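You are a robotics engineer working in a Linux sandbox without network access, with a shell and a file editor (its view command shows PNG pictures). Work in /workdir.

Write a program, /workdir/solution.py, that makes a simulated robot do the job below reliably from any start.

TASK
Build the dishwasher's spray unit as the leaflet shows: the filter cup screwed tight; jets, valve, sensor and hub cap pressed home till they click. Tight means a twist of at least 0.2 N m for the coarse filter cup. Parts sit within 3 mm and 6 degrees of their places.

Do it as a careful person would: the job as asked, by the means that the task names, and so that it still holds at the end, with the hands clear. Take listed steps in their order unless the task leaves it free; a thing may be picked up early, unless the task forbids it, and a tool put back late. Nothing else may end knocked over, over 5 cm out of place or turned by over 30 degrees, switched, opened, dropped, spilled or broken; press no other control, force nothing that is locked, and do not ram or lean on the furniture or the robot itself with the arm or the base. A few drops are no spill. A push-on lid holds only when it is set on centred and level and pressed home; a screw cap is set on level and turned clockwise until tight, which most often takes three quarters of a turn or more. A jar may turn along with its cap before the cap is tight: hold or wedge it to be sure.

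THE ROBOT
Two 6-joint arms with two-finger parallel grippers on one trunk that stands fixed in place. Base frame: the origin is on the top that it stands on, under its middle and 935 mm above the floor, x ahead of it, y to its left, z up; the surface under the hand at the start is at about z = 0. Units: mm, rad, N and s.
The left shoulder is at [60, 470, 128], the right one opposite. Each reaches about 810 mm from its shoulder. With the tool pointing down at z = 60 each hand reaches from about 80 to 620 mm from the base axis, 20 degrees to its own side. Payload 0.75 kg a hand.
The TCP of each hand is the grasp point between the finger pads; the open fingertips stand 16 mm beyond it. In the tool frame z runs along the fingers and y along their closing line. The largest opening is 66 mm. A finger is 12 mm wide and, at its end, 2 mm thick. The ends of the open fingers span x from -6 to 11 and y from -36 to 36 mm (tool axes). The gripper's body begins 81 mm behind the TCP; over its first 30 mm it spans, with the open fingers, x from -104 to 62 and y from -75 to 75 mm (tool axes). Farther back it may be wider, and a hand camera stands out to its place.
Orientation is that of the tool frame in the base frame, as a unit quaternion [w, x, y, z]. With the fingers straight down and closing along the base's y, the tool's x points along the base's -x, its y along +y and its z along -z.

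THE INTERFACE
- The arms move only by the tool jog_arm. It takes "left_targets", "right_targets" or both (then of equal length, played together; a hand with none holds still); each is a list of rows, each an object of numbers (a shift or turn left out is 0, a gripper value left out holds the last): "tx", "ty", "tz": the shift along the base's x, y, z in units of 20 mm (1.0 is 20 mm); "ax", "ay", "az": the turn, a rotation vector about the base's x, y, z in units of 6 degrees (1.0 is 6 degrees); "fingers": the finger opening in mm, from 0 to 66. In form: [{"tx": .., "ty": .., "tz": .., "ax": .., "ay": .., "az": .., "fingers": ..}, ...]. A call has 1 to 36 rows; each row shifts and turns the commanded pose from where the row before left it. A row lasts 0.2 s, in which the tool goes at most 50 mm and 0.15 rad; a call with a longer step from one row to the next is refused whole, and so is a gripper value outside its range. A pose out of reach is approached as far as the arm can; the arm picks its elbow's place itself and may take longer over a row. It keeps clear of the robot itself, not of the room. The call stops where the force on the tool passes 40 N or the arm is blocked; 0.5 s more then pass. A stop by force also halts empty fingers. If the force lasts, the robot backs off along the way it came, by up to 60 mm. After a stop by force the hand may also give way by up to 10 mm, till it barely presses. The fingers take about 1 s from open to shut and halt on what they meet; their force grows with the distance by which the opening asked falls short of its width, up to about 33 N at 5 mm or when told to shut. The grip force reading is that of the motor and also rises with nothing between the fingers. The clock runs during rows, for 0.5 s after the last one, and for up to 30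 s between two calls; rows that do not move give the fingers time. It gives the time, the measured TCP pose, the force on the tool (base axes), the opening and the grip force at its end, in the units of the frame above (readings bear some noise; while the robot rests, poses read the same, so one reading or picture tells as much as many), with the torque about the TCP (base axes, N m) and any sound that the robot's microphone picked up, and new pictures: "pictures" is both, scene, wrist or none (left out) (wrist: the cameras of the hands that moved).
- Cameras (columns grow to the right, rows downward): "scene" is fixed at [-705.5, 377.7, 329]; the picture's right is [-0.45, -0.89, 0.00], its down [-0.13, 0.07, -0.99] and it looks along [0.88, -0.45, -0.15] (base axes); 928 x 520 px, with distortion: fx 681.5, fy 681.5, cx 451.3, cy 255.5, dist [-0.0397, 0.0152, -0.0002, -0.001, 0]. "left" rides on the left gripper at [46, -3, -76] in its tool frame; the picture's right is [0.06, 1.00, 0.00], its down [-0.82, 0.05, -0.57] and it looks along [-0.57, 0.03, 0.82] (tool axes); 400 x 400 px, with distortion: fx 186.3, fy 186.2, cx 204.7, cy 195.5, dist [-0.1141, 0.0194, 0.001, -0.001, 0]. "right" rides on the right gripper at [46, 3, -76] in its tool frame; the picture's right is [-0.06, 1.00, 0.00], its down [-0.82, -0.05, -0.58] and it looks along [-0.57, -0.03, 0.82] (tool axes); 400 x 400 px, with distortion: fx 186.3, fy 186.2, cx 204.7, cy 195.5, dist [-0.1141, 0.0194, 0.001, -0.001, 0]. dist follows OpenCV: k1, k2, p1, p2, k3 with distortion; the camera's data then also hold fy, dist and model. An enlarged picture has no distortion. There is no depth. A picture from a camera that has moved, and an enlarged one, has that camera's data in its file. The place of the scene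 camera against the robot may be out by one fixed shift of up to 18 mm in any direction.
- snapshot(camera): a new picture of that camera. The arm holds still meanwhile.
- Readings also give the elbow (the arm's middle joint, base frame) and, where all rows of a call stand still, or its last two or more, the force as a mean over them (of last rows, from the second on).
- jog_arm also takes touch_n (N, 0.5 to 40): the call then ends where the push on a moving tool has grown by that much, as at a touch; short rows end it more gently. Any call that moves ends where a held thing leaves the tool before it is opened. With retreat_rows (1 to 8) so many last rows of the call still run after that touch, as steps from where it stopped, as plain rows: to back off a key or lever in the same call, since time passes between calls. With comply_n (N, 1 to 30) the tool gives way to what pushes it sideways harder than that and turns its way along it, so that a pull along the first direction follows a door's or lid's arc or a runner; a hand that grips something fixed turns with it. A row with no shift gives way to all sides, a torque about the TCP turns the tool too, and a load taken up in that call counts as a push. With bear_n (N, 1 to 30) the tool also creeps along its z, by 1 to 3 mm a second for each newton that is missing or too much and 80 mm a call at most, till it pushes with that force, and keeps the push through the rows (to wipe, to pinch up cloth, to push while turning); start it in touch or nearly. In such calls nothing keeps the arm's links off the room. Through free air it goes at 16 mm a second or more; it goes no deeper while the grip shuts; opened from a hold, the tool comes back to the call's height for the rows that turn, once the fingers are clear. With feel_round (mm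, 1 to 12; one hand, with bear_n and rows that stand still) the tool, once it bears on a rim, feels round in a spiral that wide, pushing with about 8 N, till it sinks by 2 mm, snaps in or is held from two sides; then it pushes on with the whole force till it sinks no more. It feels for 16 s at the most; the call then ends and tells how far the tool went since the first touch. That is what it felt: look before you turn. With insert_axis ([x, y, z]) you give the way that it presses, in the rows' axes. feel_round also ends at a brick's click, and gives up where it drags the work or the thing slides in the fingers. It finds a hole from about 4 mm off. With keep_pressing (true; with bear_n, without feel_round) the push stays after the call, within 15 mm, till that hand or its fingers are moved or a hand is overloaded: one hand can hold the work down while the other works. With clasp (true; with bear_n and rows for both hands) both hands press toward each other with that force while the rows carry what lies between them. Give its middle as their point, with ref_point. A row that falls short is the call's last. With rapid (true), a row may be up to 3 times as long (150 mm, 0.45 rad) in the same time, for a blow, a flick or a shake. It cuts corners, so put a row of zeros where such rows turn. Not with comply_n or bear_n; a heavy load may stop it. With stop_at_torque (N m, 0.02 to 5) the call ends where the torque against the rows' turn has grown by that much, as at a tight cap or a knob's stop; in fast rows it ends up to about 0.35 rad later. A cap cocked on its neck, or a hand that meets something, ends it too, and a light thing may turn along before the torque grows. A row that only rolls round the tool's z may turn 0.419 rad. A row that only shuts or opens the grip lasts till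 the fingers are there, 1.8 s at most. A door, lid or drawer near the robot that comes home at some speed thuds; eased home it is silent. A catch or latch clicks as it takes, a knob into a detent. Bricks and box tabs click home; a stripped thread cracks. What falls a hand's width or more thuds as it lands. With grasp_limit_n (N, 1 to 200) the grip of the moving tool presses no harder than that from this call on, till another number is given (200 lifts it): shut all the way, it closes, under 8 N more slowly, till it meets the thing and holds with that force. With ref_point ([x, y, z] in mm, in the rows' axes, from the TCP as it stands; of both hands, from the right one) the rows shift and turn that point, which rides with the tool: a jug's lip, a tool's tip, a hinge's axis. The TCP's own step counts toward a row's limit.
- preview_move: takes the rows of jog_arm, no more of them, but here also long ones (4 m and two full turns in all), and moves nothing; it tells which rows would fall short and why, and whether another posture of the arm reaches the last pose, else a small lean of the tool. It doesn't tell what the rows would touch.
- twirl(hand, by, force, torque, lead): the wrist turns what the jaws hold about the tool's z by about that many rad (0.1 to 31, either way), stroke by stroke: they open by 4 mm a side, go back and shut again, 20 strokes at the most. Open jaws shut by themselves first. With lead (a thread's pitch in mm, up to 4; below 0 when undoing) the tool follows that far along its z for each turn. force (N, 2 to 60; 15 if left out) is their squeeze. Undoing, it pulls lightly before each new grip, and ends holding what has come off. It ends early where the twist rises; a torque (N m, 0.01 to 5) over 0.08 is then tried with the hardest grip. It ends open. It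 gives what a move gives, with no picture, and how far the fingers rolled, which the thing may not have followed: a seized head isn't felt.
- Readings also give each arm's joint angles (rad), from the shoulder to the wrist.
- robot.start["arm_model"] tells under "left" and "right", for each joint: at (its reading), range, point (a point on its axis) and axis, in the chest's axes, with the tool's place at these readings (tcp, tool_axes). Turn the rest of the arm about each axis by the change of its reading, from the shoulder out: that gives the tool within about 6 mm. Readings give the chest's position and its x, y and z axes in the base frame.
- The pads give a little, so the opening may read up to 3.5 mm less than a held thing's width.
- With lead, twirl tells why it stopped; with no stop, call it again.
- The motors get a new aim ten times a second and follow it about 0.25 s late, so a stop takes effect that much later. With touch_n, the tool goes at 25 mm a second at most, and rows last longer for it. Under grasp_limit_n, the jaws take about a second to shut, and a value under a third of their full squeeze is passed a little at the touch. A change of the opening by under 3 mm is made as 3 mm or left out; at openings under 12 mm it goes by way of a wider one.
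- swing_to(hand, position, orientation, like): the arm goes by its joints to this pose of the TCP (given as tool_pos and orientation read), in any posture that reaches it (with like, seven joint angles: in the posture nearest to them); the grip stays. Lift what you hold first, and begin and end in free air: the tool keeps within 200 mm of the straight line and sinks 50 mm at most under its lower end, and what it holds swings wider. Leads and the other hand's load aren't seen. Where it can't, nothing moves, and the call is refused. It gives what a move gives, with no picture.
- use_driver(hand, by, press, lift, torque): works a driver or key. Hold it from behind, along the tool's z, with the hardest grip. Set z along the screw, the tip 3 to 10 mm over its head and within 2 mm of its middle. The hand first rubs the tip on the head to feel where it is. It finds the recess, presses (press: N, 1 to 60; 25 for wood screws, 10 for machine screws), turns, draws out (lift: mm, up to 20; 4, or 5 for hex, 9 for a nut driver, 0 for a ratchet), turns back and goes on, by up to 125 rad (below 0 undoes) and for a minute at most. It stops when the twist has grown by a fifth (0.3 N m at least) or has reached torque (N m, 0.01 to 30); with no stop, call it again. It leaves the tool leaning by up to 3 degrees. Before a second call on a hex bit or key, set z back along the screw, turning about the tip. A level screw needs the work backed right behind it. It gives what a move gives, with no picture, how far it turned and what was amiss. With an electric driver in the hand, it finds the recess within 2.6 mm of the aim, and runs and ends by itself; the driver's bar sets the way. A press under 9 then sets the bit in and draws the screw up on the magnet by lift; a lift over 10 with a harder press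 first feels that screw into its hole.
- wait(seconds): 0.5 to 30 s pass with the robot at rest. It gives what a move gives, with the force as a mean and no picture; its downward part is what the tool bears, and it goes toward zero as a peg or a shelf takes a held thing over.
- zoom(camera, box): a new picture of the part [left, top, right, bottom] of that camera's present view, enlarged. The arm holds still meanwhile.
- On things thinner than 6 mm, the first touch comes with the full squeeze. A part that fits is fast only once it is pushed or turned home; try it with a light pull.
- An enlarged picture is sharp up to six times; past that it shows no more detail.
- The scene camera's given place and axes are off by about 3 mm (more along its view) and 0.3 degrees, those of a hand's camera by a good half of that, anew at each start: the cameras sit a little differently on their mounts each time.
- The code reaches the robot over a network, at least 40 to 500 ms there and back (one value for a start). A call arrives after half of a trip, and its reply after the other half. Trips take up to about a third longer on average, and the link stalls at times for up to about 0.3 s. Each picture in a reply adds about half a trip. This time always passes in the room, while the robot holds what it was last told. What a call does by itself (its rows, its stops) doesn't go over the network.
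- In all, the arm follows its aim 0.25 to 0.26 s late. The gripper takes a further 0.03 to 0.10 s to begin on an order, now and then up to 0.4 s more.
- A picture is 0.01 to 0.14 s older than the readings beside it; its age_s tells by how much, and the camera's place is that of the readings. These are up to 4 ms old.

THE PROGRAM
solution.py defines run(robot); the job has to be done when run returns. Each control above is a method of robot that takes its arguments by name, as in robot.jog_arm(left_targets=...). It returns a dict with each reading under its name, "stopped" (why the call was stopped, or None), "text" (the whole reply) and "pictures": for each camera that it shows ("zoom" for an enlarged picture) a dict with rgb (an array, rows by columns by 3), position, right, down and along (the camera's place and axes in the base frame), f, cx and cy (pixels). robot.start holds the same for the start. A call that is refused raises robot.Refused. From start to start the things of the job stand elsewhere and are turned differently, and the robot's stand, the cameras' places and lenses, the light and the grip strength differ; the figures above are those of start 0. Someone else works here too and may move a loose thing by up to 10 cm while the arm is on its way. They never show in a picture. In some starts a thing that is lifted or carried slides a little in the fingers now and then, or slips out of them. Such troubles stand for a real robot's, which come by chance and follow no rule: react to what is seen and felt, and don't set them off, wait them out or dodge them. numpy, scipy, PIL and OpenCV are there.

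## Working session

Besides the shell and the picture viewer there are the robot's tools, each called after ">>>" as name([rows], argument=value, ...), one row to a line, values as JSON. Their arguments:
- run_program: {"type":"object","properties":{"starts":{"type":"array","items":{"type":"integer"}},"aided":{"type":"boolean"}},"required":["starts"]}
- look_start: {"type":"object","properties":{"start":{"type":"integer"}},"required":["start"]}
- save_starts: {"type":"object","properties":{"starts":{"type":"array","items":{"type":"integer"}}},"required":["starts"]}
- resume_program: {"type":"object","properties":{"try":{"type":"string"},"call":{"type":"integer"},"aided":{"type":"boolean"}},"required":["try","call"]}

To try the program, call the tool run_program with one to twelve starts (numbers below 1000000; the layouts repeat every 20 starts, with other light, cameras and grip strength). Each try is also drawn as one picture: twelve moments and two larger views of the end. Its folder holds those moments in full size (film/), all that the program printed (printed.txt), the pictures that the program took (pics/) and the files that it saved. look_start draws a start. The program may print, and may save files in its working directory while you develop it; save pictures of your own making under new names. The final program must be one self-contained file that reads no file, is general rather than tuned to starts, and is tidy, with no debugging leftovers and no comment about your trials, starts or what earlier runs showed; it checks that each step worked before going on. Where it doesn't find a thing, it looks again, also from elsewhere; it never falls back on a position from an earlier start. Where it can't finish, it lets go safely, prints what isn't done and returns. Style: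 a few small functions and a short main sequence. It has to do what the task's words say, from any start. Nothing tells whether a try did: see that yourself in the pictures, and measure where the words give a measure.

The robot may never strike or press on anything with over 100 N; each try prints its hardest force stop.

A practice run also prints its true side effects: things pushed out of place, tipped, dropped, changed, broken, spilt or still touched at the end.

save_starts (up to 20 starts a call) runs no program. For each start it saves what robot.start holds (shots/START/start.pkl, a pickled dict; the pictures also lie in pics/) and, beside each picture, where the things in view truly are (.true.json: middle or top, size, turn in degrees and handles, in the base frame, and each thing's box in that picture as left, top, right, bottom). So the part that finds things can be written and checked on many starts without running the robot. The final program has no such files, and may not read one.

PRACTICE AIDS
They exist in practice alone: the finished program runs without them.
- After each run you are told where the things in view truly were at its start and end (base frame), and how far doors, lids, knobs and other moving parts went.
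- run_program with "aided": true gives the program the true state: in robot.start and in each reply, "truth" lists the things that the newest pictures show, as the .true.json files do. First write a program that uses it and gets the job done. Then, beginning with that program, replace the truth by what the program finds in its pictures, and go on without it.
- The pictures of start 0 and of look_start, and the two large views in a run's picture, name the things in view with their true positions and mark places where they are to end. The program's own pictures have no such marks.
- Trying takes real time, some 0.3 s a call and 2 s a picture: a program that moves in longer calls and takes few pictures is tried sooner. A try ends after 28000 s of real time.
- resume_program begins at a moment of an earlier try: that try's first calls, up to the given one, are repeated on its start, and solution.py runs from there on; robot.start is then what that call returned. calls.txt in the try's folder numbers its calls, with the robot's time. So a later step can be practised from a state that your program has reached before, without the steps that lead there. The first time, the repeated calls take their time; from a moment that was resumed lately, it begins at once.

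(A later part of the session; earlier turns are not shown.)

View /workdir/tmp/a.png

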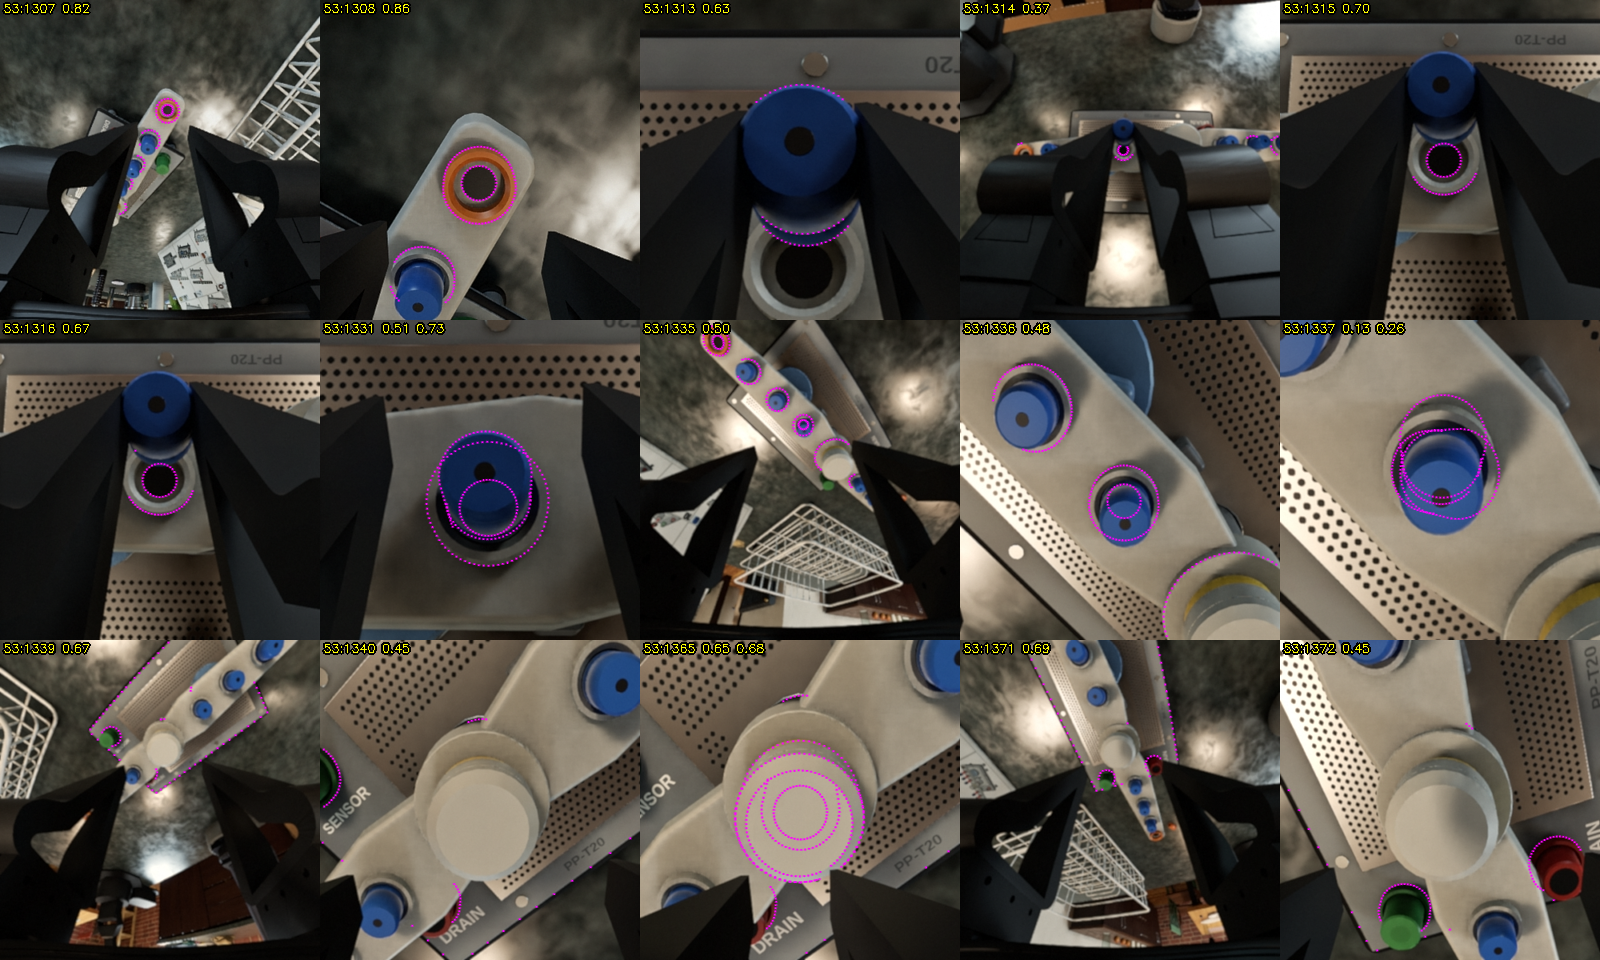

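```bash
cd /workdir && wc -l src/*.py && cat src/a_geom.py src/b_shape.py
```

```text
  127 src/a_geom.py
  192 src/b_shape.py
  137 src/c_vision.py
  216 src/d_hand.py
  174 src/e_room.py
  131 src/f_find.py
  186 src/g_survey.py
  144 src/h_plan.py
  370 src/i_work.py
   83 src/j_main.py
   86 src/z_dev.py
 1846 total
"""Builds the dishwasher's spray unit in the leaflet's order, guided by the two hand cameras."""
from contextlib import suppress
from dataclasses import dataclass, field
from functools import cache
from heapq import heappop, heappush
from itertools import combinations, count, cycle

import cv2
import numpy as np
from numpy.linalg import inv, norm
from scipy.optimize import least_squares
from scipy.spatial import cKDTree
from scipy.spatial.transform import Rotation

X, Y, Z = np.eye(3)
DEG = np.pi / 180


class Trouble(Exception):
    """A step did not work."""


class NoRoom(Trouble):
    """A step can't be done while keeping as clear of things as is wished."""


# ---------------------------------------------------------------- poses (4 x 4 matrices, mm)

def pose(at=(0, 0, 0), turn=(0, 0, 0)):
    out = np.eye(4)
    out[:3, :3], out[:3, 3] = cv2.Rodrigues(np.array(turn, float))[0], at
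    return out


def put(frame, points):
    return np.asarray(points) @ frame[:3, :3].T + frame[:3, 3]


def moved(frame, step):
    """The frame shifted by step[:3] and turned about its origin by step[3:], in the outer axes."""
    out = pose(turn=step[3:]) @ frame if len(step) > 3 else frame.copy()
    out[:3, 3] = frame[:3, 3] + step[:3]
    return out


def up(frame, rise):
    return moved(frame, rise * Z)


def gap(start, end):
    """The step that takes one frame to the other."""
    return np.r_[end[:3, 3] - start[:3, 3], Rotation.from_matrix(end[:3, :3] @ start[:3, :3].T).as_rotvec()]


def unit(v):
    return v / (norm(v, axis=-1, keepdims=True) + 1e-12)


def bearing(v):
    return np.arctan2(v[..., 1], v[..., 0])


def turns(number):
    return np.arange(number) * 2 * np.pi / number


@cache
def spins(number):
    return np.array([pose(turn=angle * Z) for angle in turns(number)])


def circle(x, y, z, r):
    return spins(36)[:, :3, 0] * r + (x, y, z)


def steps(start, end, stride):
    return np.linspace(start, end, int(np.ceil(np.max(abs(np.subtract(end, start)) / stride))) + 1)


def grid(*axes):
    return np.stack(np.meshgrid(*axes, indexing='ij'), -1).reshape(-1, len(axes)).astype(float)


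# ---------------------------------------------------------------- the arms' geometry

SIDES = {'left': -1, 'right': 1}
UPPER_ARM, ELBOW_CRANK, FOREARM, HAND_LENGTH = 305.9, 0.1966, 300.0, 199.8
LOWEST = np.array([-3.05, -1.81, 0.2, -3.05, -1.83, -3.05])
HIGHEST = np.array([3.05, 1.22, 3.1, 3.05, 2.19, 3.05])


def attitude(heading, tilt=0.0):
    """The tool pointing down, then tilted toward the heading about the line on which its fingers close."""
    return pose(turn=heading * Z) @ pose(turn=(np.pi - tilt) * Y)


def shoulder(side):
    return np.array([60.0, -470 * side, 128])


def chain(side, q):
    """The tool's pose, and each joint's place and axis."""
    axes = (side * Z, Y, Y, side * Z, Y, side * Z)
    links = (shoulder(side), 0 * Z, UPPER_ARM * (np.sin(ELBOW_CRANK) * X + np.cos(ELBOW_CRANK) * Z),
             FOREARM * Z, 0 * Z, 0 * Z)
    frame, joints = np.eye(4), []
    for link, axis, angle in zip(links, axes, q):
        frame = frame @ pose(link, axis * angle)
        joints.append((frame[:3, 3], frame[:3, :3] @ axis))
    return frame @ pose(HAND_LENGTH * Z), *np.swapaxes(joints, 0, 1)


def joints_for(side, tool):
    """The joint angles for one tool pose or many. Where the arm is too short, the elbow is stretched past its limit."""
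    wrist = tool[..., :3, 3] - HAND_LENGTH * tool[..., :3, 2] - shoulder(side)
    bend = np.arccos(np.clip(((wrist ** 2).sum(-1) - UPPER_ARM ** 2 - FOREARM ** 2) / (2 * UPPER_ARM * FOREARM), -1, 1))
    lean = np.arccos(unit(wrist)[..., 2]) - np.arctan2(FOREARM * np.sin(bend), UPPER_ARM + FOREARM * np.cos(bend))
    rest = Rotation.from_euler('zy', -np.stack([bearing(wrist), lean + bend], -1)).as_matrix() @ tool[..., :3, :3]
    return np.stack([side * bearing(wrist), lean - ELBOW_CRANK, bend + ELBOW_CRANK, side * bearing(rest[..., 2]),
                     np.arccos(np.clip(rest[..., 2, 2], -1, 1)), side * np.arctan2(rest[..., 2, 1], -rest[..., 2, 0])], -1)


def weight_torques(side, q):
    """What the arm's own weight asks of each joint (N m)."""
    tool, places, axes = chain(side, q)
    lumps = ((2, 8.7, places[2]), (3, 4.0, places[3]), (6, 7.4, put(tool, (-12, 0, -120))))
    return sum((np.arange(6) < n) * np.cross(axes, at - places)[:, 2] * -weight / 1000 for n, weight, at in lumps)


# ---------------------------------------------------------------- shapes

ANY, LIGHT, DARK = (0, 0, 0), (0.33, 0.33, 0.33), (-0.33, -0.33, -0.33)
RED, BROWN, ORANGE, YELLOW, GREEN, SKY, BLUE = (tuple(np.cos(hue * DEG - turns(3))) for hue in (3, 17, 24, 50, 123, 207, 215))


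def cloud(slices, spacing):
    """Points that fill a body which is given by slices (z, x range, y range)."""
    return np.vstack([grid(steps(*row[1:3], spacing), steps(*row[3:], spacing), row[:1])
                      for a, b in zip(slices, slices[1:]) for row in steps(np.hstack(a), np.hstack(b), spacing)])


@dataclass
class Solid:
    """An upright drum (size: its radius) or block (size: its half sides). Its outline is seen by its tint."""
    low: float
    high: float
    size: object
    tint: tuple = None
    x: float = 0
    y: float = 0
    bevel: float = 0
    bore: float = 0

    def corners(self):
        levels = ((self.low, self.bevel), (self.low + self.bevel, 0), (self.high - self.bevel, 0), (self.high, self.bevel))
        if np.ndim(self.size):
            return np.vstack([grid((-1, 1), (-1, 1), [z]) * (*np.subtract(self.size, less), 1) + (self.x, self.y, 0)
                              for z, less in levels])
        return np.vstack([circle(self.x, self.y, z, self.size - less) for z, less in levels])

    def slices(self):
        half_x, half_y = np.broadcast_to(self.size, 2)
        return [(z, (self.x - half_x, self.x + half_x), (self.y - half_y, self.y + half_y)) for z in (self.low, self.high)]

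    def distance(self, points):
        x, y, z = points[..., 0] - self.x, points[..., 1] - self.y, points[..., 2]
        if np.ndim(self.size):
            across = np.maximum(abs(x) - self.size[0], abs(y) - self.size[1])
        else:
            across = np.sqrt(x * x + y * y) - self.size
        along = np.maximum(self.low - z, z - self.high)
        outside = np.maximum(np.maximum(across, along), 0.707 * (across + along + self.bevel))
        return np.maximum(outside, self.bore - np.sqrt(x * x + y * y)) if self.bore else outside


@dataclass(eq=False)
class Shape:
    """A kind of part. Its frame lies in its foot, with z toward its top."""
    name: str
    solids: list
    rims: list = ()           # (points, tint) of the edges that show on its upper faces
    marks: list = ()          # (middle, inner radius, outer radius, tint) of the patches that give it away from above
    grip: tuple = None        # the point between the pads
    width: float = 0          # how wide it is there
    bite: float = 5           # how far the fingertips go past that point
    squeeze: float = 200      # the most that the grip may press (N)
    spins: int = 16           # how many turns about its axis are told apart that all look alike
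    lies: float = None        # the tilt at which it lies on its side
    disc: float = None        # the radius of the disc that tells its top from its foot

    def __post_init__(self):
        self.height = max(solid.high for solid in self.solids)
        self.corners = np.vstack([solid.corners() for solid in self.solids])
        self.points = np.vstack([cloud(solid.slices(), 16) for solid in self.solids])
        self.flip = pose(self.height * Z, np.pi * X)
        self.reach = norm(self.points - self.height / 2 * Z, axis=1).max()

    def span(self, grasp):
        """How wide it is between the fingers of a tool with this pose in its frame."""
        return self.height if abs(grasp[2, 1]) > 0.5 else self.width

    def gape(self, grasp):
        return min(self.span(grasp) + 11, 66)

    def resting(self, place, heading, tilt=0.0):
        """Its pose when it rests on that place with its top tilted toward the heading."""
        frame = pose(place, heading * Z) @ pose(turn=tilt * Y) @ pose(-self.height / 2 * Z)
        return up(frame, place[2] - put(frame, self.corners)[:, 2].min())


@dataclass(eq=False)
class Thing:
    shape: Shape
    pose: np.ndarray
    floor: float = 0                              # the height of what it rests on while it is loose
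    bears: list = field(default_factory=list)     # the things that are fitted to it
    seat: object = None                           # where it is fitted itself
    is_home: bool = False
    hinge: np.ndarray = None                      # the line through the fingers that pushed it last, about which it may have tipped
    presses: int = 0                              # how often a hand has come to press it home
    sureness: float = 0                           # how much speaks for the end that is taken for its top

    def move_to(self, frame):
        for thing in self.bears:
            thing.move_to(frame @ inv(self.pose) @ thing.pose)
        self.pose = frame

    def reverse(self):
        """Takes its other end for its top."""
        self.pose, self.sureness = self.pose @ self.shape.flip, -self.sureness

    def rested(self):
        """Its pose, set right for a thing that rests on its floor."""
        tilt = self.shape.lies if self.is_lying else np.arccos(np.sign(self.axis[2]))
        heading = bearing(self.axis) if self.is_lying else bearing(self.pose[:, 1]) - np.pi / 2
        return self.shape.resting((*self.middle[:2], self.floor), heading, tilt)

    @property
    def is_lying(self):
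        return abs(self.axis[2]) < 0.7

    def family(self):
        return [self] + [member for thing in self.bears for member in thing.family()]

    @property
    def at(self):
        return self.pose[:3, 3]

    @property
    def axis(self):
        return self.pose[:3, 2]

    @property
    def middle(self):
        return self.at + self.axis * self.shape.height / 2

    @property
    def points(self):
        return put(self.pose, self.shape.points)


def clearance(points, things):
    """Each point's distance from the nearest of the things, up to 70 mm."""
    nearest, flat = np.full(points.shape[:-1], 70.0), points.reshape(-1, 3)
    low, high = flat.min(0), flat.max(0)
    for thing in things:
        if norm(thing.middle - np.clip(thing.middle, low, high)) < thing.shape.reach + 70:
            local = (points - thing.at) @ thing.pose[:3, :3]
            for solid in thing.shape.solids:
                nearest = np.minimum(nearest, solid.distance(local))
    return nearest


def ring(name, height, radius, bore, tint, bevel=0.5, **traits):
    rims = [(circle(0, 0, z, r), ANY) for z, r in ((height, radius - bevel), (height, bore + 1), (height - 1, bore), (1, bore))]
    return Shape(name, [Solid(0, height, radius, ANY if tint is LIGHT else tint, bevel=bevel, bore=bore)], rims,
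                 [(height * Z, bore, radius, tint)], width=2 * radius, **traits)


def peg(name, levels, radius, tint, **traits):
    return Shape(name, [Solid(low, high, radius, tint, bevel=0.9) for low, high in zip(levels, levels[1:])], [],
                 [(1.3 * radius * Z, 0, 1.2 * radius, tint)], width=2 * radius, bite=5.3, lies=90 * DEG, **traits)


DECK, WELL = 44, 82
SENSOR_PORT, VALVE_PORT = (-64, 46), (-64, -36)
INNER_SOCKETS, END_SOCKETS = (-50, 50, -85, 85, -120, 120), (-155, 155)

SUMP = Shape('sump',
             [Solid(0, DECK - 0.1, (111, 76), None, 25), Solid(DECK, 82, 16, ANY, bevel=1.5), Solid(81, 135, 10, ANY, bevel=1),
              Solid(DECK, 52, 13.4, GREEN, *SENSOR_PORT, bore=10.3), Solid(DECK, 52, 13.4, RED, *VALVE_PORT, bore=10.3)],
             [(grid((-85, 135), (-75, 75), [DECK]), LIGHT), (circle(WELL, 0, DECK, 26.6), DARK), (circle(0, 0, 135, 6.8), DARK)],
             [((*SENSOR_PORT, 54), 0, 14, GREEN), ((*VALVE_PORT, 54), 0, 14, RED), ((WELL, 0, DECK), 0, 26, DARK)], spins=1)
SENSOR = peg('sensor', (0, 28), 10, GREEN, grip=18 * Z, disc=5.1)
VALVE = peg('valve', (0, 24), 10, RED, grip=16 * Z, disc=6.8)
WASH_JET = peg('wash jet', (0, 6, 19), 7, BLUE, grip=13 * Z, disc=1.8)
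DRIVE_JET = peg('drive jet', (0, 6, 19), 7, ORANGE, grip=13 * Z, disc=3.3)
TUBE = ring('filter tube', 47, 25.6, 20.4, LIGHT, 0.7, grip=41 * Z)
SEAL = ring('hub seal', 8, 16.1, 10.3, BROWN, 0.2, grip=4.5 * Z, bite=3, squeeze=7)
BEARING = ring('bearing ring', 10, 18, 10.4, LIGHT, grip=5.5 * Z, bite=3.5)
THRUST = ring('thrust ring', 8, 15, 10.4, YELLOW, grip=4.5 * Z, bite=3)
CAP = Shape('hub cap', [Solid(0, 14.5, 16, ANY), Solid(0, 17.5, 13)], [(circle(0, 0, 17.5, 13), ANY), (circle(0, 0, 14.5, 16), ANY)],
            [(16 * Z, 0, 16, LIGHT)], grip=8 * Z, width=32, bite=4)
CUP = Shape('filter cup', [Solid(0, 47, 19.5, SKY, bevel=1.5), Solid(47, 51, 29, SKY, bevel=0.7), Solid(51, 70, 21)], [],
            [(38 * Z, 0, 32, SKY)], grip=49 * Z, width=58, lies=78 * DEG)
STRAINER = Shape('strainer', [Solid(0, 0.9, (37, 59), bore=17.1), Solid(0, 0.9, (39, 59), None, WELL, bore=26.9),
                              Solid(0, 0.9, (9, 59), None, 40), Solid(1, 21, (5.9, 19.7), ANY, 35, bevel=1)],
                 [(grid((-37, 121), (-59, 59), [1]), ANY), (circle(0, 0, 1, 17.1), ANY), (circle(WELL, 0, 1, 26.9), ANY)],
                 [(Z, 0, 17, DARK), (WELL * X + Z, 0, 27, DARK)], grip=(35, 0, 14), width=40, spins=1)
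ARM = Shape('spray arm',
            [Solid(0, 18, 22, bore=10.3), Solid(0, 12.9, (172, 15))]
            + [Solid(13, 18.3, 10.2, ORANGE if x in END_SOCKETS else ANY, x, bore=7.3) for x in INNER_SOCKETS + END_SOCKETS],
            [(circle(0, 0, 18, 10.3), DARK), (circle(0, 0, 18, 21.9), LIGHT)]
            + [(circle(x, 0, 13.2, 5), DARK) for x in INNER_SOCKETS + END_SOCKETS],
            [((x, 0, 17), 0, 11, ORANGE) for x in END_SOCKETS], grip=9 * Z, width=44, spins=2)
TOP_WORKS = Shape('room for the spray arm', [Solid(95, 138, (178, 28)), Solid(95, 147, 25)])

# In the order in which they are best told from all else.
KIT = [ARM, STRAINER, CUP, TUBE, THRUST, BEARING, CAP, SEAL, VALVE, SENSOR] + [DRIVE_JET] * 2 + [WASH_JET] * 6
```

```bash
cd /workdir && cat src/c_vision.py src/d_hand.py
```

```text
# ---------------------------------------------------------------- measuring in a picture

class View:
    """A picture with the camera's pose, and the pixels that the fingers leave free."""

    def __init__(self, picture, camera, blinds=()):
        self.rgb = cv2.GaussianBlur(picture['rgb'].astype(np.float32), (0, 0), 0.7)
        self.camera, self.eye = camera, camera[:3, 3]
        self.f, self.centre = picture['f'], np.array([picture['cx'], picture['cy']])
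        self.lens = picture.get('dist', (0, 0, 0, 0))[:4]
        self.free = np.zeros(self.rgb.shape[:2], np.uint8)
        self.free[3:-3, 3:-3] = 1
        self.free = self.free_of(blinds)

    def free_of(self, bodies):
        """The free pixels that none of these bodies, given by their corners, covers."""
        free = self.free.copy()
        for corners in bodies:
            corners = corners[(corners - self.eye) @ self.camera[:3, 2] > 5]
            if len(corners):
                cv2.fillConvexPoly(free, cv2.convexHull(self.pixels(corners).round().astype(np.int32)), 0)
        return free

    def pixels(self, points):
        x, y, z = np.moveaxis((points - self.eye) @ self.camera[:3, :3], -1, 0)
        x, y = x / np.maximum(z, 1), y / np.maximum(z, 1)
        (k1, k2, p1, p2), r2 = self.lens, np.minimum(x * x + y * y, 4)
        stretch = 1 + r2 * (k1 + k2 * r2) + 2 * (p2 * x + p1 * y)
        return self.f * np.stack([x * stretch + p2 * r2, y * stretch + p1 * r2], -1) + self.centre

    def sample(self, pixels, image=None):
        image = self.rgb if image is None else image
        values = cv2.remap(image, np.float32(pixels).reshape(len(pixels), -1, 2), None, cv2.INTER_LINEAR)
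        return values.reshape(pixels.shape[:-1] + image.shape[2:])

    def shows(self, points):
        return self.sample(self.pixels(points), self.free) > 0

    def scale(self, point):
        """Pixels to the millimetre at that point."""
        return self.f / max((point - self.eye) @ self.camera[:3, 2], 20)


def unhidden(view, points, things):
    """Which of the points the camera sees past the fingers and the things."""
    rays = unit(view.eye - points)
    at_feet = [((thing.at - points) @ thing.axis + 0.45) / np.maximum(rays @ thing.axis, 0.01) for thing in things]
    ways = np.c_[np.tile(np.geomspace(1.2, 130, 40), (len(points), 1)), np.clip(at_feet, 1.2, 200).T]
    ways = np.minimum(ways, norm(view.eye - points, axis=1, keepdims=True))
    return view.shows(points) & (clearance(points[:, None] + rays[:, None] * ways[..., None], things).min(1) > -0.25)


def edges(view, thing, others=()):
    """Points on the thing's visible edges (in its frame), their outward picture normals and their tints."""
    shape, found = thing.shape, []
    loops = [(solid.corners(), solid.tint, True) for solid in shape.solids if solid.tint is not None]
    if (view.eye - thing.at) @ thing.axis > shape.height:
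        loops += [(points, tint, False) for points, tint in shape.rims]
    for points, tint, is_outline in loops:
        pixels = view.pixels(put(thing.pose, points))
        order = cv2.convexHull(np.float32(pixels), returnPoints=False)[:, 0]
        order = np.r_[order, order[0]]
        way = np.r_[0, np.cumsum(norm(np.diff(pixels[order], axis=0), axis=1))]
        stops = np.linspace(0, way[-1], int(np.clip(way[-1] / 4, 16, 80)), endpoint=False)
        here, ahead, behind = (np.transpose([np.interp((stops + d) % way[-1], way, c) for c in points[order].T])
                               for d in (0, 1, -1))
        tangent = unit(view.pixels(put(thing.pose, ahead)) - view.pixels(put(thing.pose, behind)))
        found.append(np.c_[here, tangent[:, 1], -tangent[:, 0], np.tile(tint, (len(here), 1))])
    found = np.vstack(found)
    found = found[unhidden(view, put(thing.pose, found[:, :3]), [thing, *others])]
    return found[:, :3], found[:, 3:5], found[:, 5:]


def contrast(view, pixels, normals, tints, width=0.8):
    """How strongly the picture changes across the edges: toward their tint, or in any way if they have none."""
    step = view.sample(pixels - width * normals[:, None]) - view.sample(pixels + width * normals[:, None])
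    plain = np.sqrt((step ** 2).mean(-1))
    strength = np.where(tints.any(1)[:, None], np.maximum((step * tints[:, None]).sum(-1), 0), plain)
    return strength * view.sample(pixels, view.free)


def best_shift(view, pixels, normals, tints, reach):
    """The shift in the picture, within reach, that lays the edges on the most contrast."""
    stride = max(1.0, reach / 12)
    shifts = grid(*[np.arange(-np.ceil(reach / stride), np.ceil(reach / stride) + 1) * stride] * 2)
    strength = contrast(view, pixels[:, None] + shifts, normals, tints, stride)
    return shifts[np.argmax((strength / (strength + 25)).mean(0) * (1 - 0.15 * (shifts ** 2).sum(1) / reach ** 2))]


def nearest_edges(view, pixels, normals, tints, reach):
    """For each point: how far along its normal the likeliest picture edge lies, and how much that counts."""
    offsets = np.arange(-2 * reach - 1, 2 * reach + 1.01, 0.5)
    strength = contrast(view, pixels[:, None] + normals[:, None] * offsets[:, None], normals, tints)
    before, middle, after = strength[:, :-2], strength[:, 1:-1], strength[:, 2:]
    peaks = middle * (middle >= before) * (middle > after) * (before * after > 0)
    pick = np.arange(len(pixels)), np.argmax(peaks * np.exp(-0.5 * (offsets[1:-1] / reach) ** 2), 1)
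    fine = 0.25 * (before - after)[pick] / np.minimum((before - 2 * middle + after)[pick], -1e-6)
    return offsets[1:-1][pick[1]] + np.clip(fine, -0.5, 0.5), peaks[pick] ** 2 / (peaks[pick] ** 2 + 36)


@dataclass
class Fit:
    score: float = 0.0                # the share of the visible edges that the picture bears out
    pose: np.ndarray = None
    count: int = 0                    # how many edge points were visible
    certainty: np.ndarray = None      # information matrix of a step from the pose

    def __lt__(self, other):
        return self.score < other.score


def fit(view, thing, doubt, search=0.0, others=()):
    """Fits the thing's edges to the picture. doubt: the spread of its pose (6, or 6 x n); search: mm to look around."""
    doubt = np.diag(doubt) if np.ndim(doubt) == 1 else doubt
    start, state, shift = thing.pose, np.zeros(doubt.shape[1]), np.zeros(2)
    scale = view.scale(thing.middle)
    for reach in np.geomspace(np.clip(1.5 * scale, 2.5, 8), np.clip(0.3 * scale, 0.9, 2), 6):
        points, normals, tints = edges(view, thing, others)
        if len(points) < 10:
            return Fit(0.0, start)
        points = put(thing.pose, points)
        pixels = view.pixels(points)
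        if search:
            shift = best_shift(view, pixels, normals, tints, search * scale)
        offsets, weights = nearest_edges(view, pixels + shift, normals, tints, reach)
        slopes = np.transpose([((view.pixels(points + 0.1 * axis) - pixels) * normals).sum(1) / 0.1 for axis in (X, Y, Z)])
        slopes = np.c_[slopes, np.cross(points - thing.at, slopes)]
        levers, wanted, misses = slopes @ doubt, offsets + normals @ shift, offsets
        for _ in range(4):
            trust = weights / (1 + (misses / reach) ** 2) ** 2 / reach ** 2
            step = np.linalg.solve(levers.T * trust @ levers + np.eye(len(state)), levers.T * trust @ wanted - state)
            misses = wanted - levers @ step
        state, shift, search = state + step, np.zeros(2), 0
        thing = Thing(thing.shape, moved(start, doubt @ state))
    return Fit(np.mean(weights * (abs(misses) < reach)), thing.pose, len(points), slopes.T * trust @ slopes)


# ---------------------------------------------------------------- one hand

# How far the readings may be out: joint zeros, sag per N m, the camera's mount, the arm's stand.
ERROR_SPREAD = np.r_[[2 * DEG] * 6, np.multiply((0, 0.1, 0.2, 1, 1, 0), DEG), 2, 2, 2, [0.3 * DEG] * 3,
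                     2, 2, 2, 0.3 * DEG, 0.3 * DEG, 0]
STIFFNESS = np.array([95, 240, 210, 50, 55, 25])                   # N m per rad
STICTION = np.array([0.0048, 0.003, 0.0098, 0.0028, 0.0028, 0.0075])  # rad that a joint stays short of its aim
LEAD = np.array([-STICTION, STICTION])
GRIND = np.array([0, 0.0014, 0, 0, 0, 0])                          # more of that per N m of the arm's weight
DROOP = np.array([0, 0.003, 0.003, 0.02, 0.009, 0])                # rad per N m of the arm's weight
ROW_KEYS, ROW_UNITS = ('tx', 'ty', 'tz', 'ax', 'ay', 'az'), np.repeat((20, 6 * DEG), 3)
ROW_GRAIN = np.repeat((0.1, 0.01 * DEG), 3)                        # what the robot rounds a row to
PINCH = np.array([2.0, 0, 16])                                     # the point between the fingertips (tool frame)
FINGER = ((16, (-3, 7), (0, 2.5)), (-32, (-21, 19), (5, 24)), (-48, (-27, 27), (7, 28)), (-74, (-19, 19), (8, 28)))


def reading_pose(at, *axes):
    return pose(at, Rotation.from_matrix(np.transpose(axes)).as_rotvec())


def finger_blinds(opening):
    """Corners (tool frame) of what the hand hides from its camera, with a small margin."""
    finger = np.vstack([grid(np.add(xs, (-1, 1.5)), np.add(ys, (opening / 2 - 1.2, opening / 2 + 1.5)), [z + 1])
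                        for z, xs, ys in FINGER])
    return [finger, finger * (1, -1, 1), grid((-19, 0), np.linspace(-75, 75, 9), (-72, -90))]


class Hand:
    """Moves one arm in true poses, making up for the errors of its readings and for its soft, sticky joints."""

    def __init__(self, robot, bench, name):
        self.robot, self.bench, self.readings, self.name, self.side = robot, bench, bench.readings, name, SIDES[name]
        tool = reading_pose(robot.start[name + '_tool_pos'], *robot.start['arm_model'][name]['tool_axes'])
        self.picture = robot.start['pictures'][name]
        self.mount = inv(tool) @ reading_pose(*(self.picture[key] for key in ('position', 'right', 'down', 'along')))
        self.errors = np.zeros(len(ERROR_SPREAD))
        self.lead = LEAD
        self.forget_aim()
        self.home = pose((290, -400 * self.side, 230)) @ attitude(0)
        self.held = self.grasp = self.picked_at = None
        self.mishaps = []      # the poses at which a step went wrong

    def forget_aim(self):
        self.aim, self.aim_is_known = self.joints, False
        self.command = chain(self.side, self.aim)[0]

    def call(self, control, **arguments):
        try:
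            reply = getattr(self.robot, control)(**arguments)
        except self.robot.Refused as refusal:
            reply = {'stopped': str(refusal), 'text': ''}
        self.readings.update(reply)
        self.bench.heard += ''.join(line for line in reply['text'].splitlines() if 'heard' in line)
        if self.held:
            self.held.pose = self.tool @ inv(self.grasp)
        if reply['stopped']:
            for hand in self.bench.hands:
                if hand is self or hand.name + '_targets' in arguments:
                    hand.forget_aim()
            raise Trouble(reply['stopped'])
        return reply

    @property
    def joints(self):
        """The joint readings, sharpened by the finer reading of the tool's place."""
        q = np.delete(self.readings[self.name + '_joint angles'], 2)
        tool, places, axes = chain(self.side, q)
        levers = np.cross(axes, tool[:3, 3] - places).T
        return q + np.linalg.lstsq(levers, self.readings[self.name + '_tool_pos'] - tool[:3, 3], rcond=0.05)[0]

    @property
    def other(self):
        return next(hand for hand in self.bench.hands if hand is not self)

    @property
    def opening(self):
        return self.readings[self.name + '_opening']

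    @property
    def tool(self):
        return self.true_pose(self.joints, self.errors)

    def above(self, tool):
        return self.tool[2, 3] - tool[2, 3]

    def true_pose(self, q, errors, torques=None):
        torques = weight_torques(self.side, q) if torques is None else torques
        return pose(errors[18:21], errors[21:]) @ chain(self.side, q + errors[:6] + errors[6:12] * torques)[0]

    def lens(self, errors):
        return pose(errors[12:15], errors[15:18]) @ self.mount

    def joints_at(self, tool):
        """The joint readings at which the tool truly has this pose, or None if it is out of reach."""
        q = joints_for(self.side, inv(pose(self.errors[18:21], self.errors[21:])) @ tool)
        readings = q - self.errors[:6] - self.errors[6:12] * weight_torques(self.side, q)
        return readings if q[2] > LOWEST[2] and np.all((readings > LOWEST) & (readings < HIGHEST)) else None

    def aim_for(self, q, way):
        """What the motors must aim at for the joints to come to rest at q, coming that way."""
        share, weight = np.clip(0.5 + way / 0.003, 0, 1), weight_torques(self.side, q)
        return q - DROOP * weight + (2 * share - 1) * GRIND * abs(weight) + (1 - share) * self.lead[0] + share * self.lead[1]

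    def swing(self, q):
        self.aim = self.aim_for(q, q - self.joints)
        self.command = chain(self.side, self.aim)[0]
        self.call('swing_to', hand=self.name, position=self.command[:3, 3].tolist(), like=np.insert(self.aim, 2, 0).tolist(),
                  orientation=np.roll(Rotation.from_matrix(self.command[:3, :3]).as_quat(), 1).tolist())
        self.aim_is_known = True

    def rows(self, aims):
        """The rows that take the motors through these aims: one for each, or more where they lie far apart."""
        rows = []
        for aim in aims:
            number, excess = 1, 1.0
            while excess >= 1:
                number = int(np.ceil(number * excess))
                frames = [chain(self.side, q)[0] for q in np.linspace(self.aim, aim, number + 1)]
                excess = max((norm(gap(a, b).reshape(2, 3), axis=1) / (45, 0.14)).max() for a, b in zip(frames, frames[1:]))
            for frame in frames[1:]:
                step = (gap(self.command, frame) / ROW_GRAIN).round() * ROW_GRAIN
                rows.append(dict(zip(ROW_KEYS, (step / ROW_UNITS).tolist())))
                self.command = moved(self.command, step)
            self.aim = aim
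        return rows

    def jog(self, aims, fingers=None, **options):
        rows = self.rows(aims)
        if fingers is not None:
            rows[0]['fingers'] = float(fingers)
        for i in range(0, len(rows), 36):
            self.call('jog_arm', **{self.name + '_targets': rows[i:i + 36]}, **options)

    def load(self, q, force):
        """How much farther the motors must aim for the fingertips to push with this force."""
        tool, places, axes = chain(self.side, q)
        return np.cross(axes, put(tool, 20 * Z) - places) @ force / 1000 / STIFFNESS

    def follow(self, path, fingers=None):
        """Goes through these joint angles and comes to rest at the last."""
        aims, rest = [], self.joints
        for q in path:
            if q is None:
                raise Trouble('out of reach')
            aims.append(self.aim_for(q, q - rest))
            rest = np.clip(rest, q - 0.0015, q + 0.0015)
        self.jog(aims + [aims[-1], self.aim_for(q, 0)], fingers)

    def glide(self, target, stride=20, fingers=None):
        """Goes straight to the pose, at first about stride mm a row and then ever more slowly."""
        start = self.tool
        step = gap(start, target)
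        number = int(2 * max(norm(step[:3]) / stride, norm(step[3:]) / 0.13)) + 2
        self.follow([self.joints_at(moved(start, (1 - left ** 2) * step)) for left in np.arange(number)[::-1] / number], fingers)

    def settle(self, target, within=0.5, tries=5, **options):
        """Glides through free air till the pose is met, learning how far the joints stay behind."""
        for _ in range(tries):
            before = self.joints
            self.glide(target, **options)
            q = self.joints_at(target)
            went = np.array([q - before < -0.002, q - before > 0.002])
            self.lead = np.clip(self.lead + 0.15 * went * np.clip(q - self.joints, -0.005, 0.005), LEAD - 0.004, LEAD + 0.004)
            if norm(gap(self.tool, target)[:3] * (1, 1, 0.4)) < within:
                break

    def grip(self, opening, **options):
        self.jog([self.aim], opening, **options)
        return self.opening

    def look(self, points=None):
        """A picture, enlarged on these points if there are any."""
        if points is None:
            picture = self.call('snapshot', camera=self.name)['pictures'][self.name]
        else:
            pixels = View(self.picture, self.tool @ self.lens(self.errors)).pixels(points)
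            half = np.clip(np.ptp(pixels, axis=0).max() / 2 + 12, 34, 199)
            middle = np.clip((pixels.min(0) + pixels.max(0)) / 2, half, 400 - half)
            box = np.r_[middle - half, middle + half].round().astype(int).tolist()
            picture = self.call('zoom', camera=self.name, box=box)['pictures']['zoom']
        return self.view(picture, self.joints, self.opening)

    def view(self, picture, q, opening):
        tool = self.true_pose(q, self.errors)
        view = View(picture, tool @ self.lens(self.errors), [put(tool, blind) for blind in finger_blinds(opening)])
        view.hand, view.tool, view.source = self, tool, (picture, q, opening)
        return view


def calibrate(hands, sightings, sump):
    """Finds the errors of the arms' readings and the sump's place from sightings (view, fit) of the sump."""
    notes = []
    for view, found in sightings:
        spread = inv(found.certainty + 1e-6 * np.eye(6)) + np.diag([0.3] * 3 + [0.001] * 3) ** 2
        q = view.source[1]
        notes.append((view.hand, q, weight_torques(view.hand.side, q), inv(view.camera) @ found.pose,
                      np.linalg.cholesky(inv(spread)).T))

    def unpack(x):
        return moved(sump, np.r_[x[:2], 0, 0, 0, x[2] * DEG]), dict(zip(hands, x[3:].reshape(len(hands), -1) * ERROR_SPREAD))

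    def misses(x):
        place, errors = unpack(x)
        return np.concatenate([weigh @ gap(place, hand.true_pose(q, errors[hand], torques) @ hand.lens(errors[hand]) @ seen)
                               for hand, q, torques, seen, weigh in notes] + [x[3:]])

    x = np.zeros(3 + len(hands) * len(ERROR_SPREAD))
    for loss in 'linear', 'soft_l1':
        x = least_squares(misses, x, x_scale=10, loss=loss, f_scale=2, max_nfev=60).x
    place, errors = unpack(x)
    log('calibrated', float((misses(x) ** 2).sum()))
    for hand in hands:
        hand.errors = errors[hand]
    return place
```

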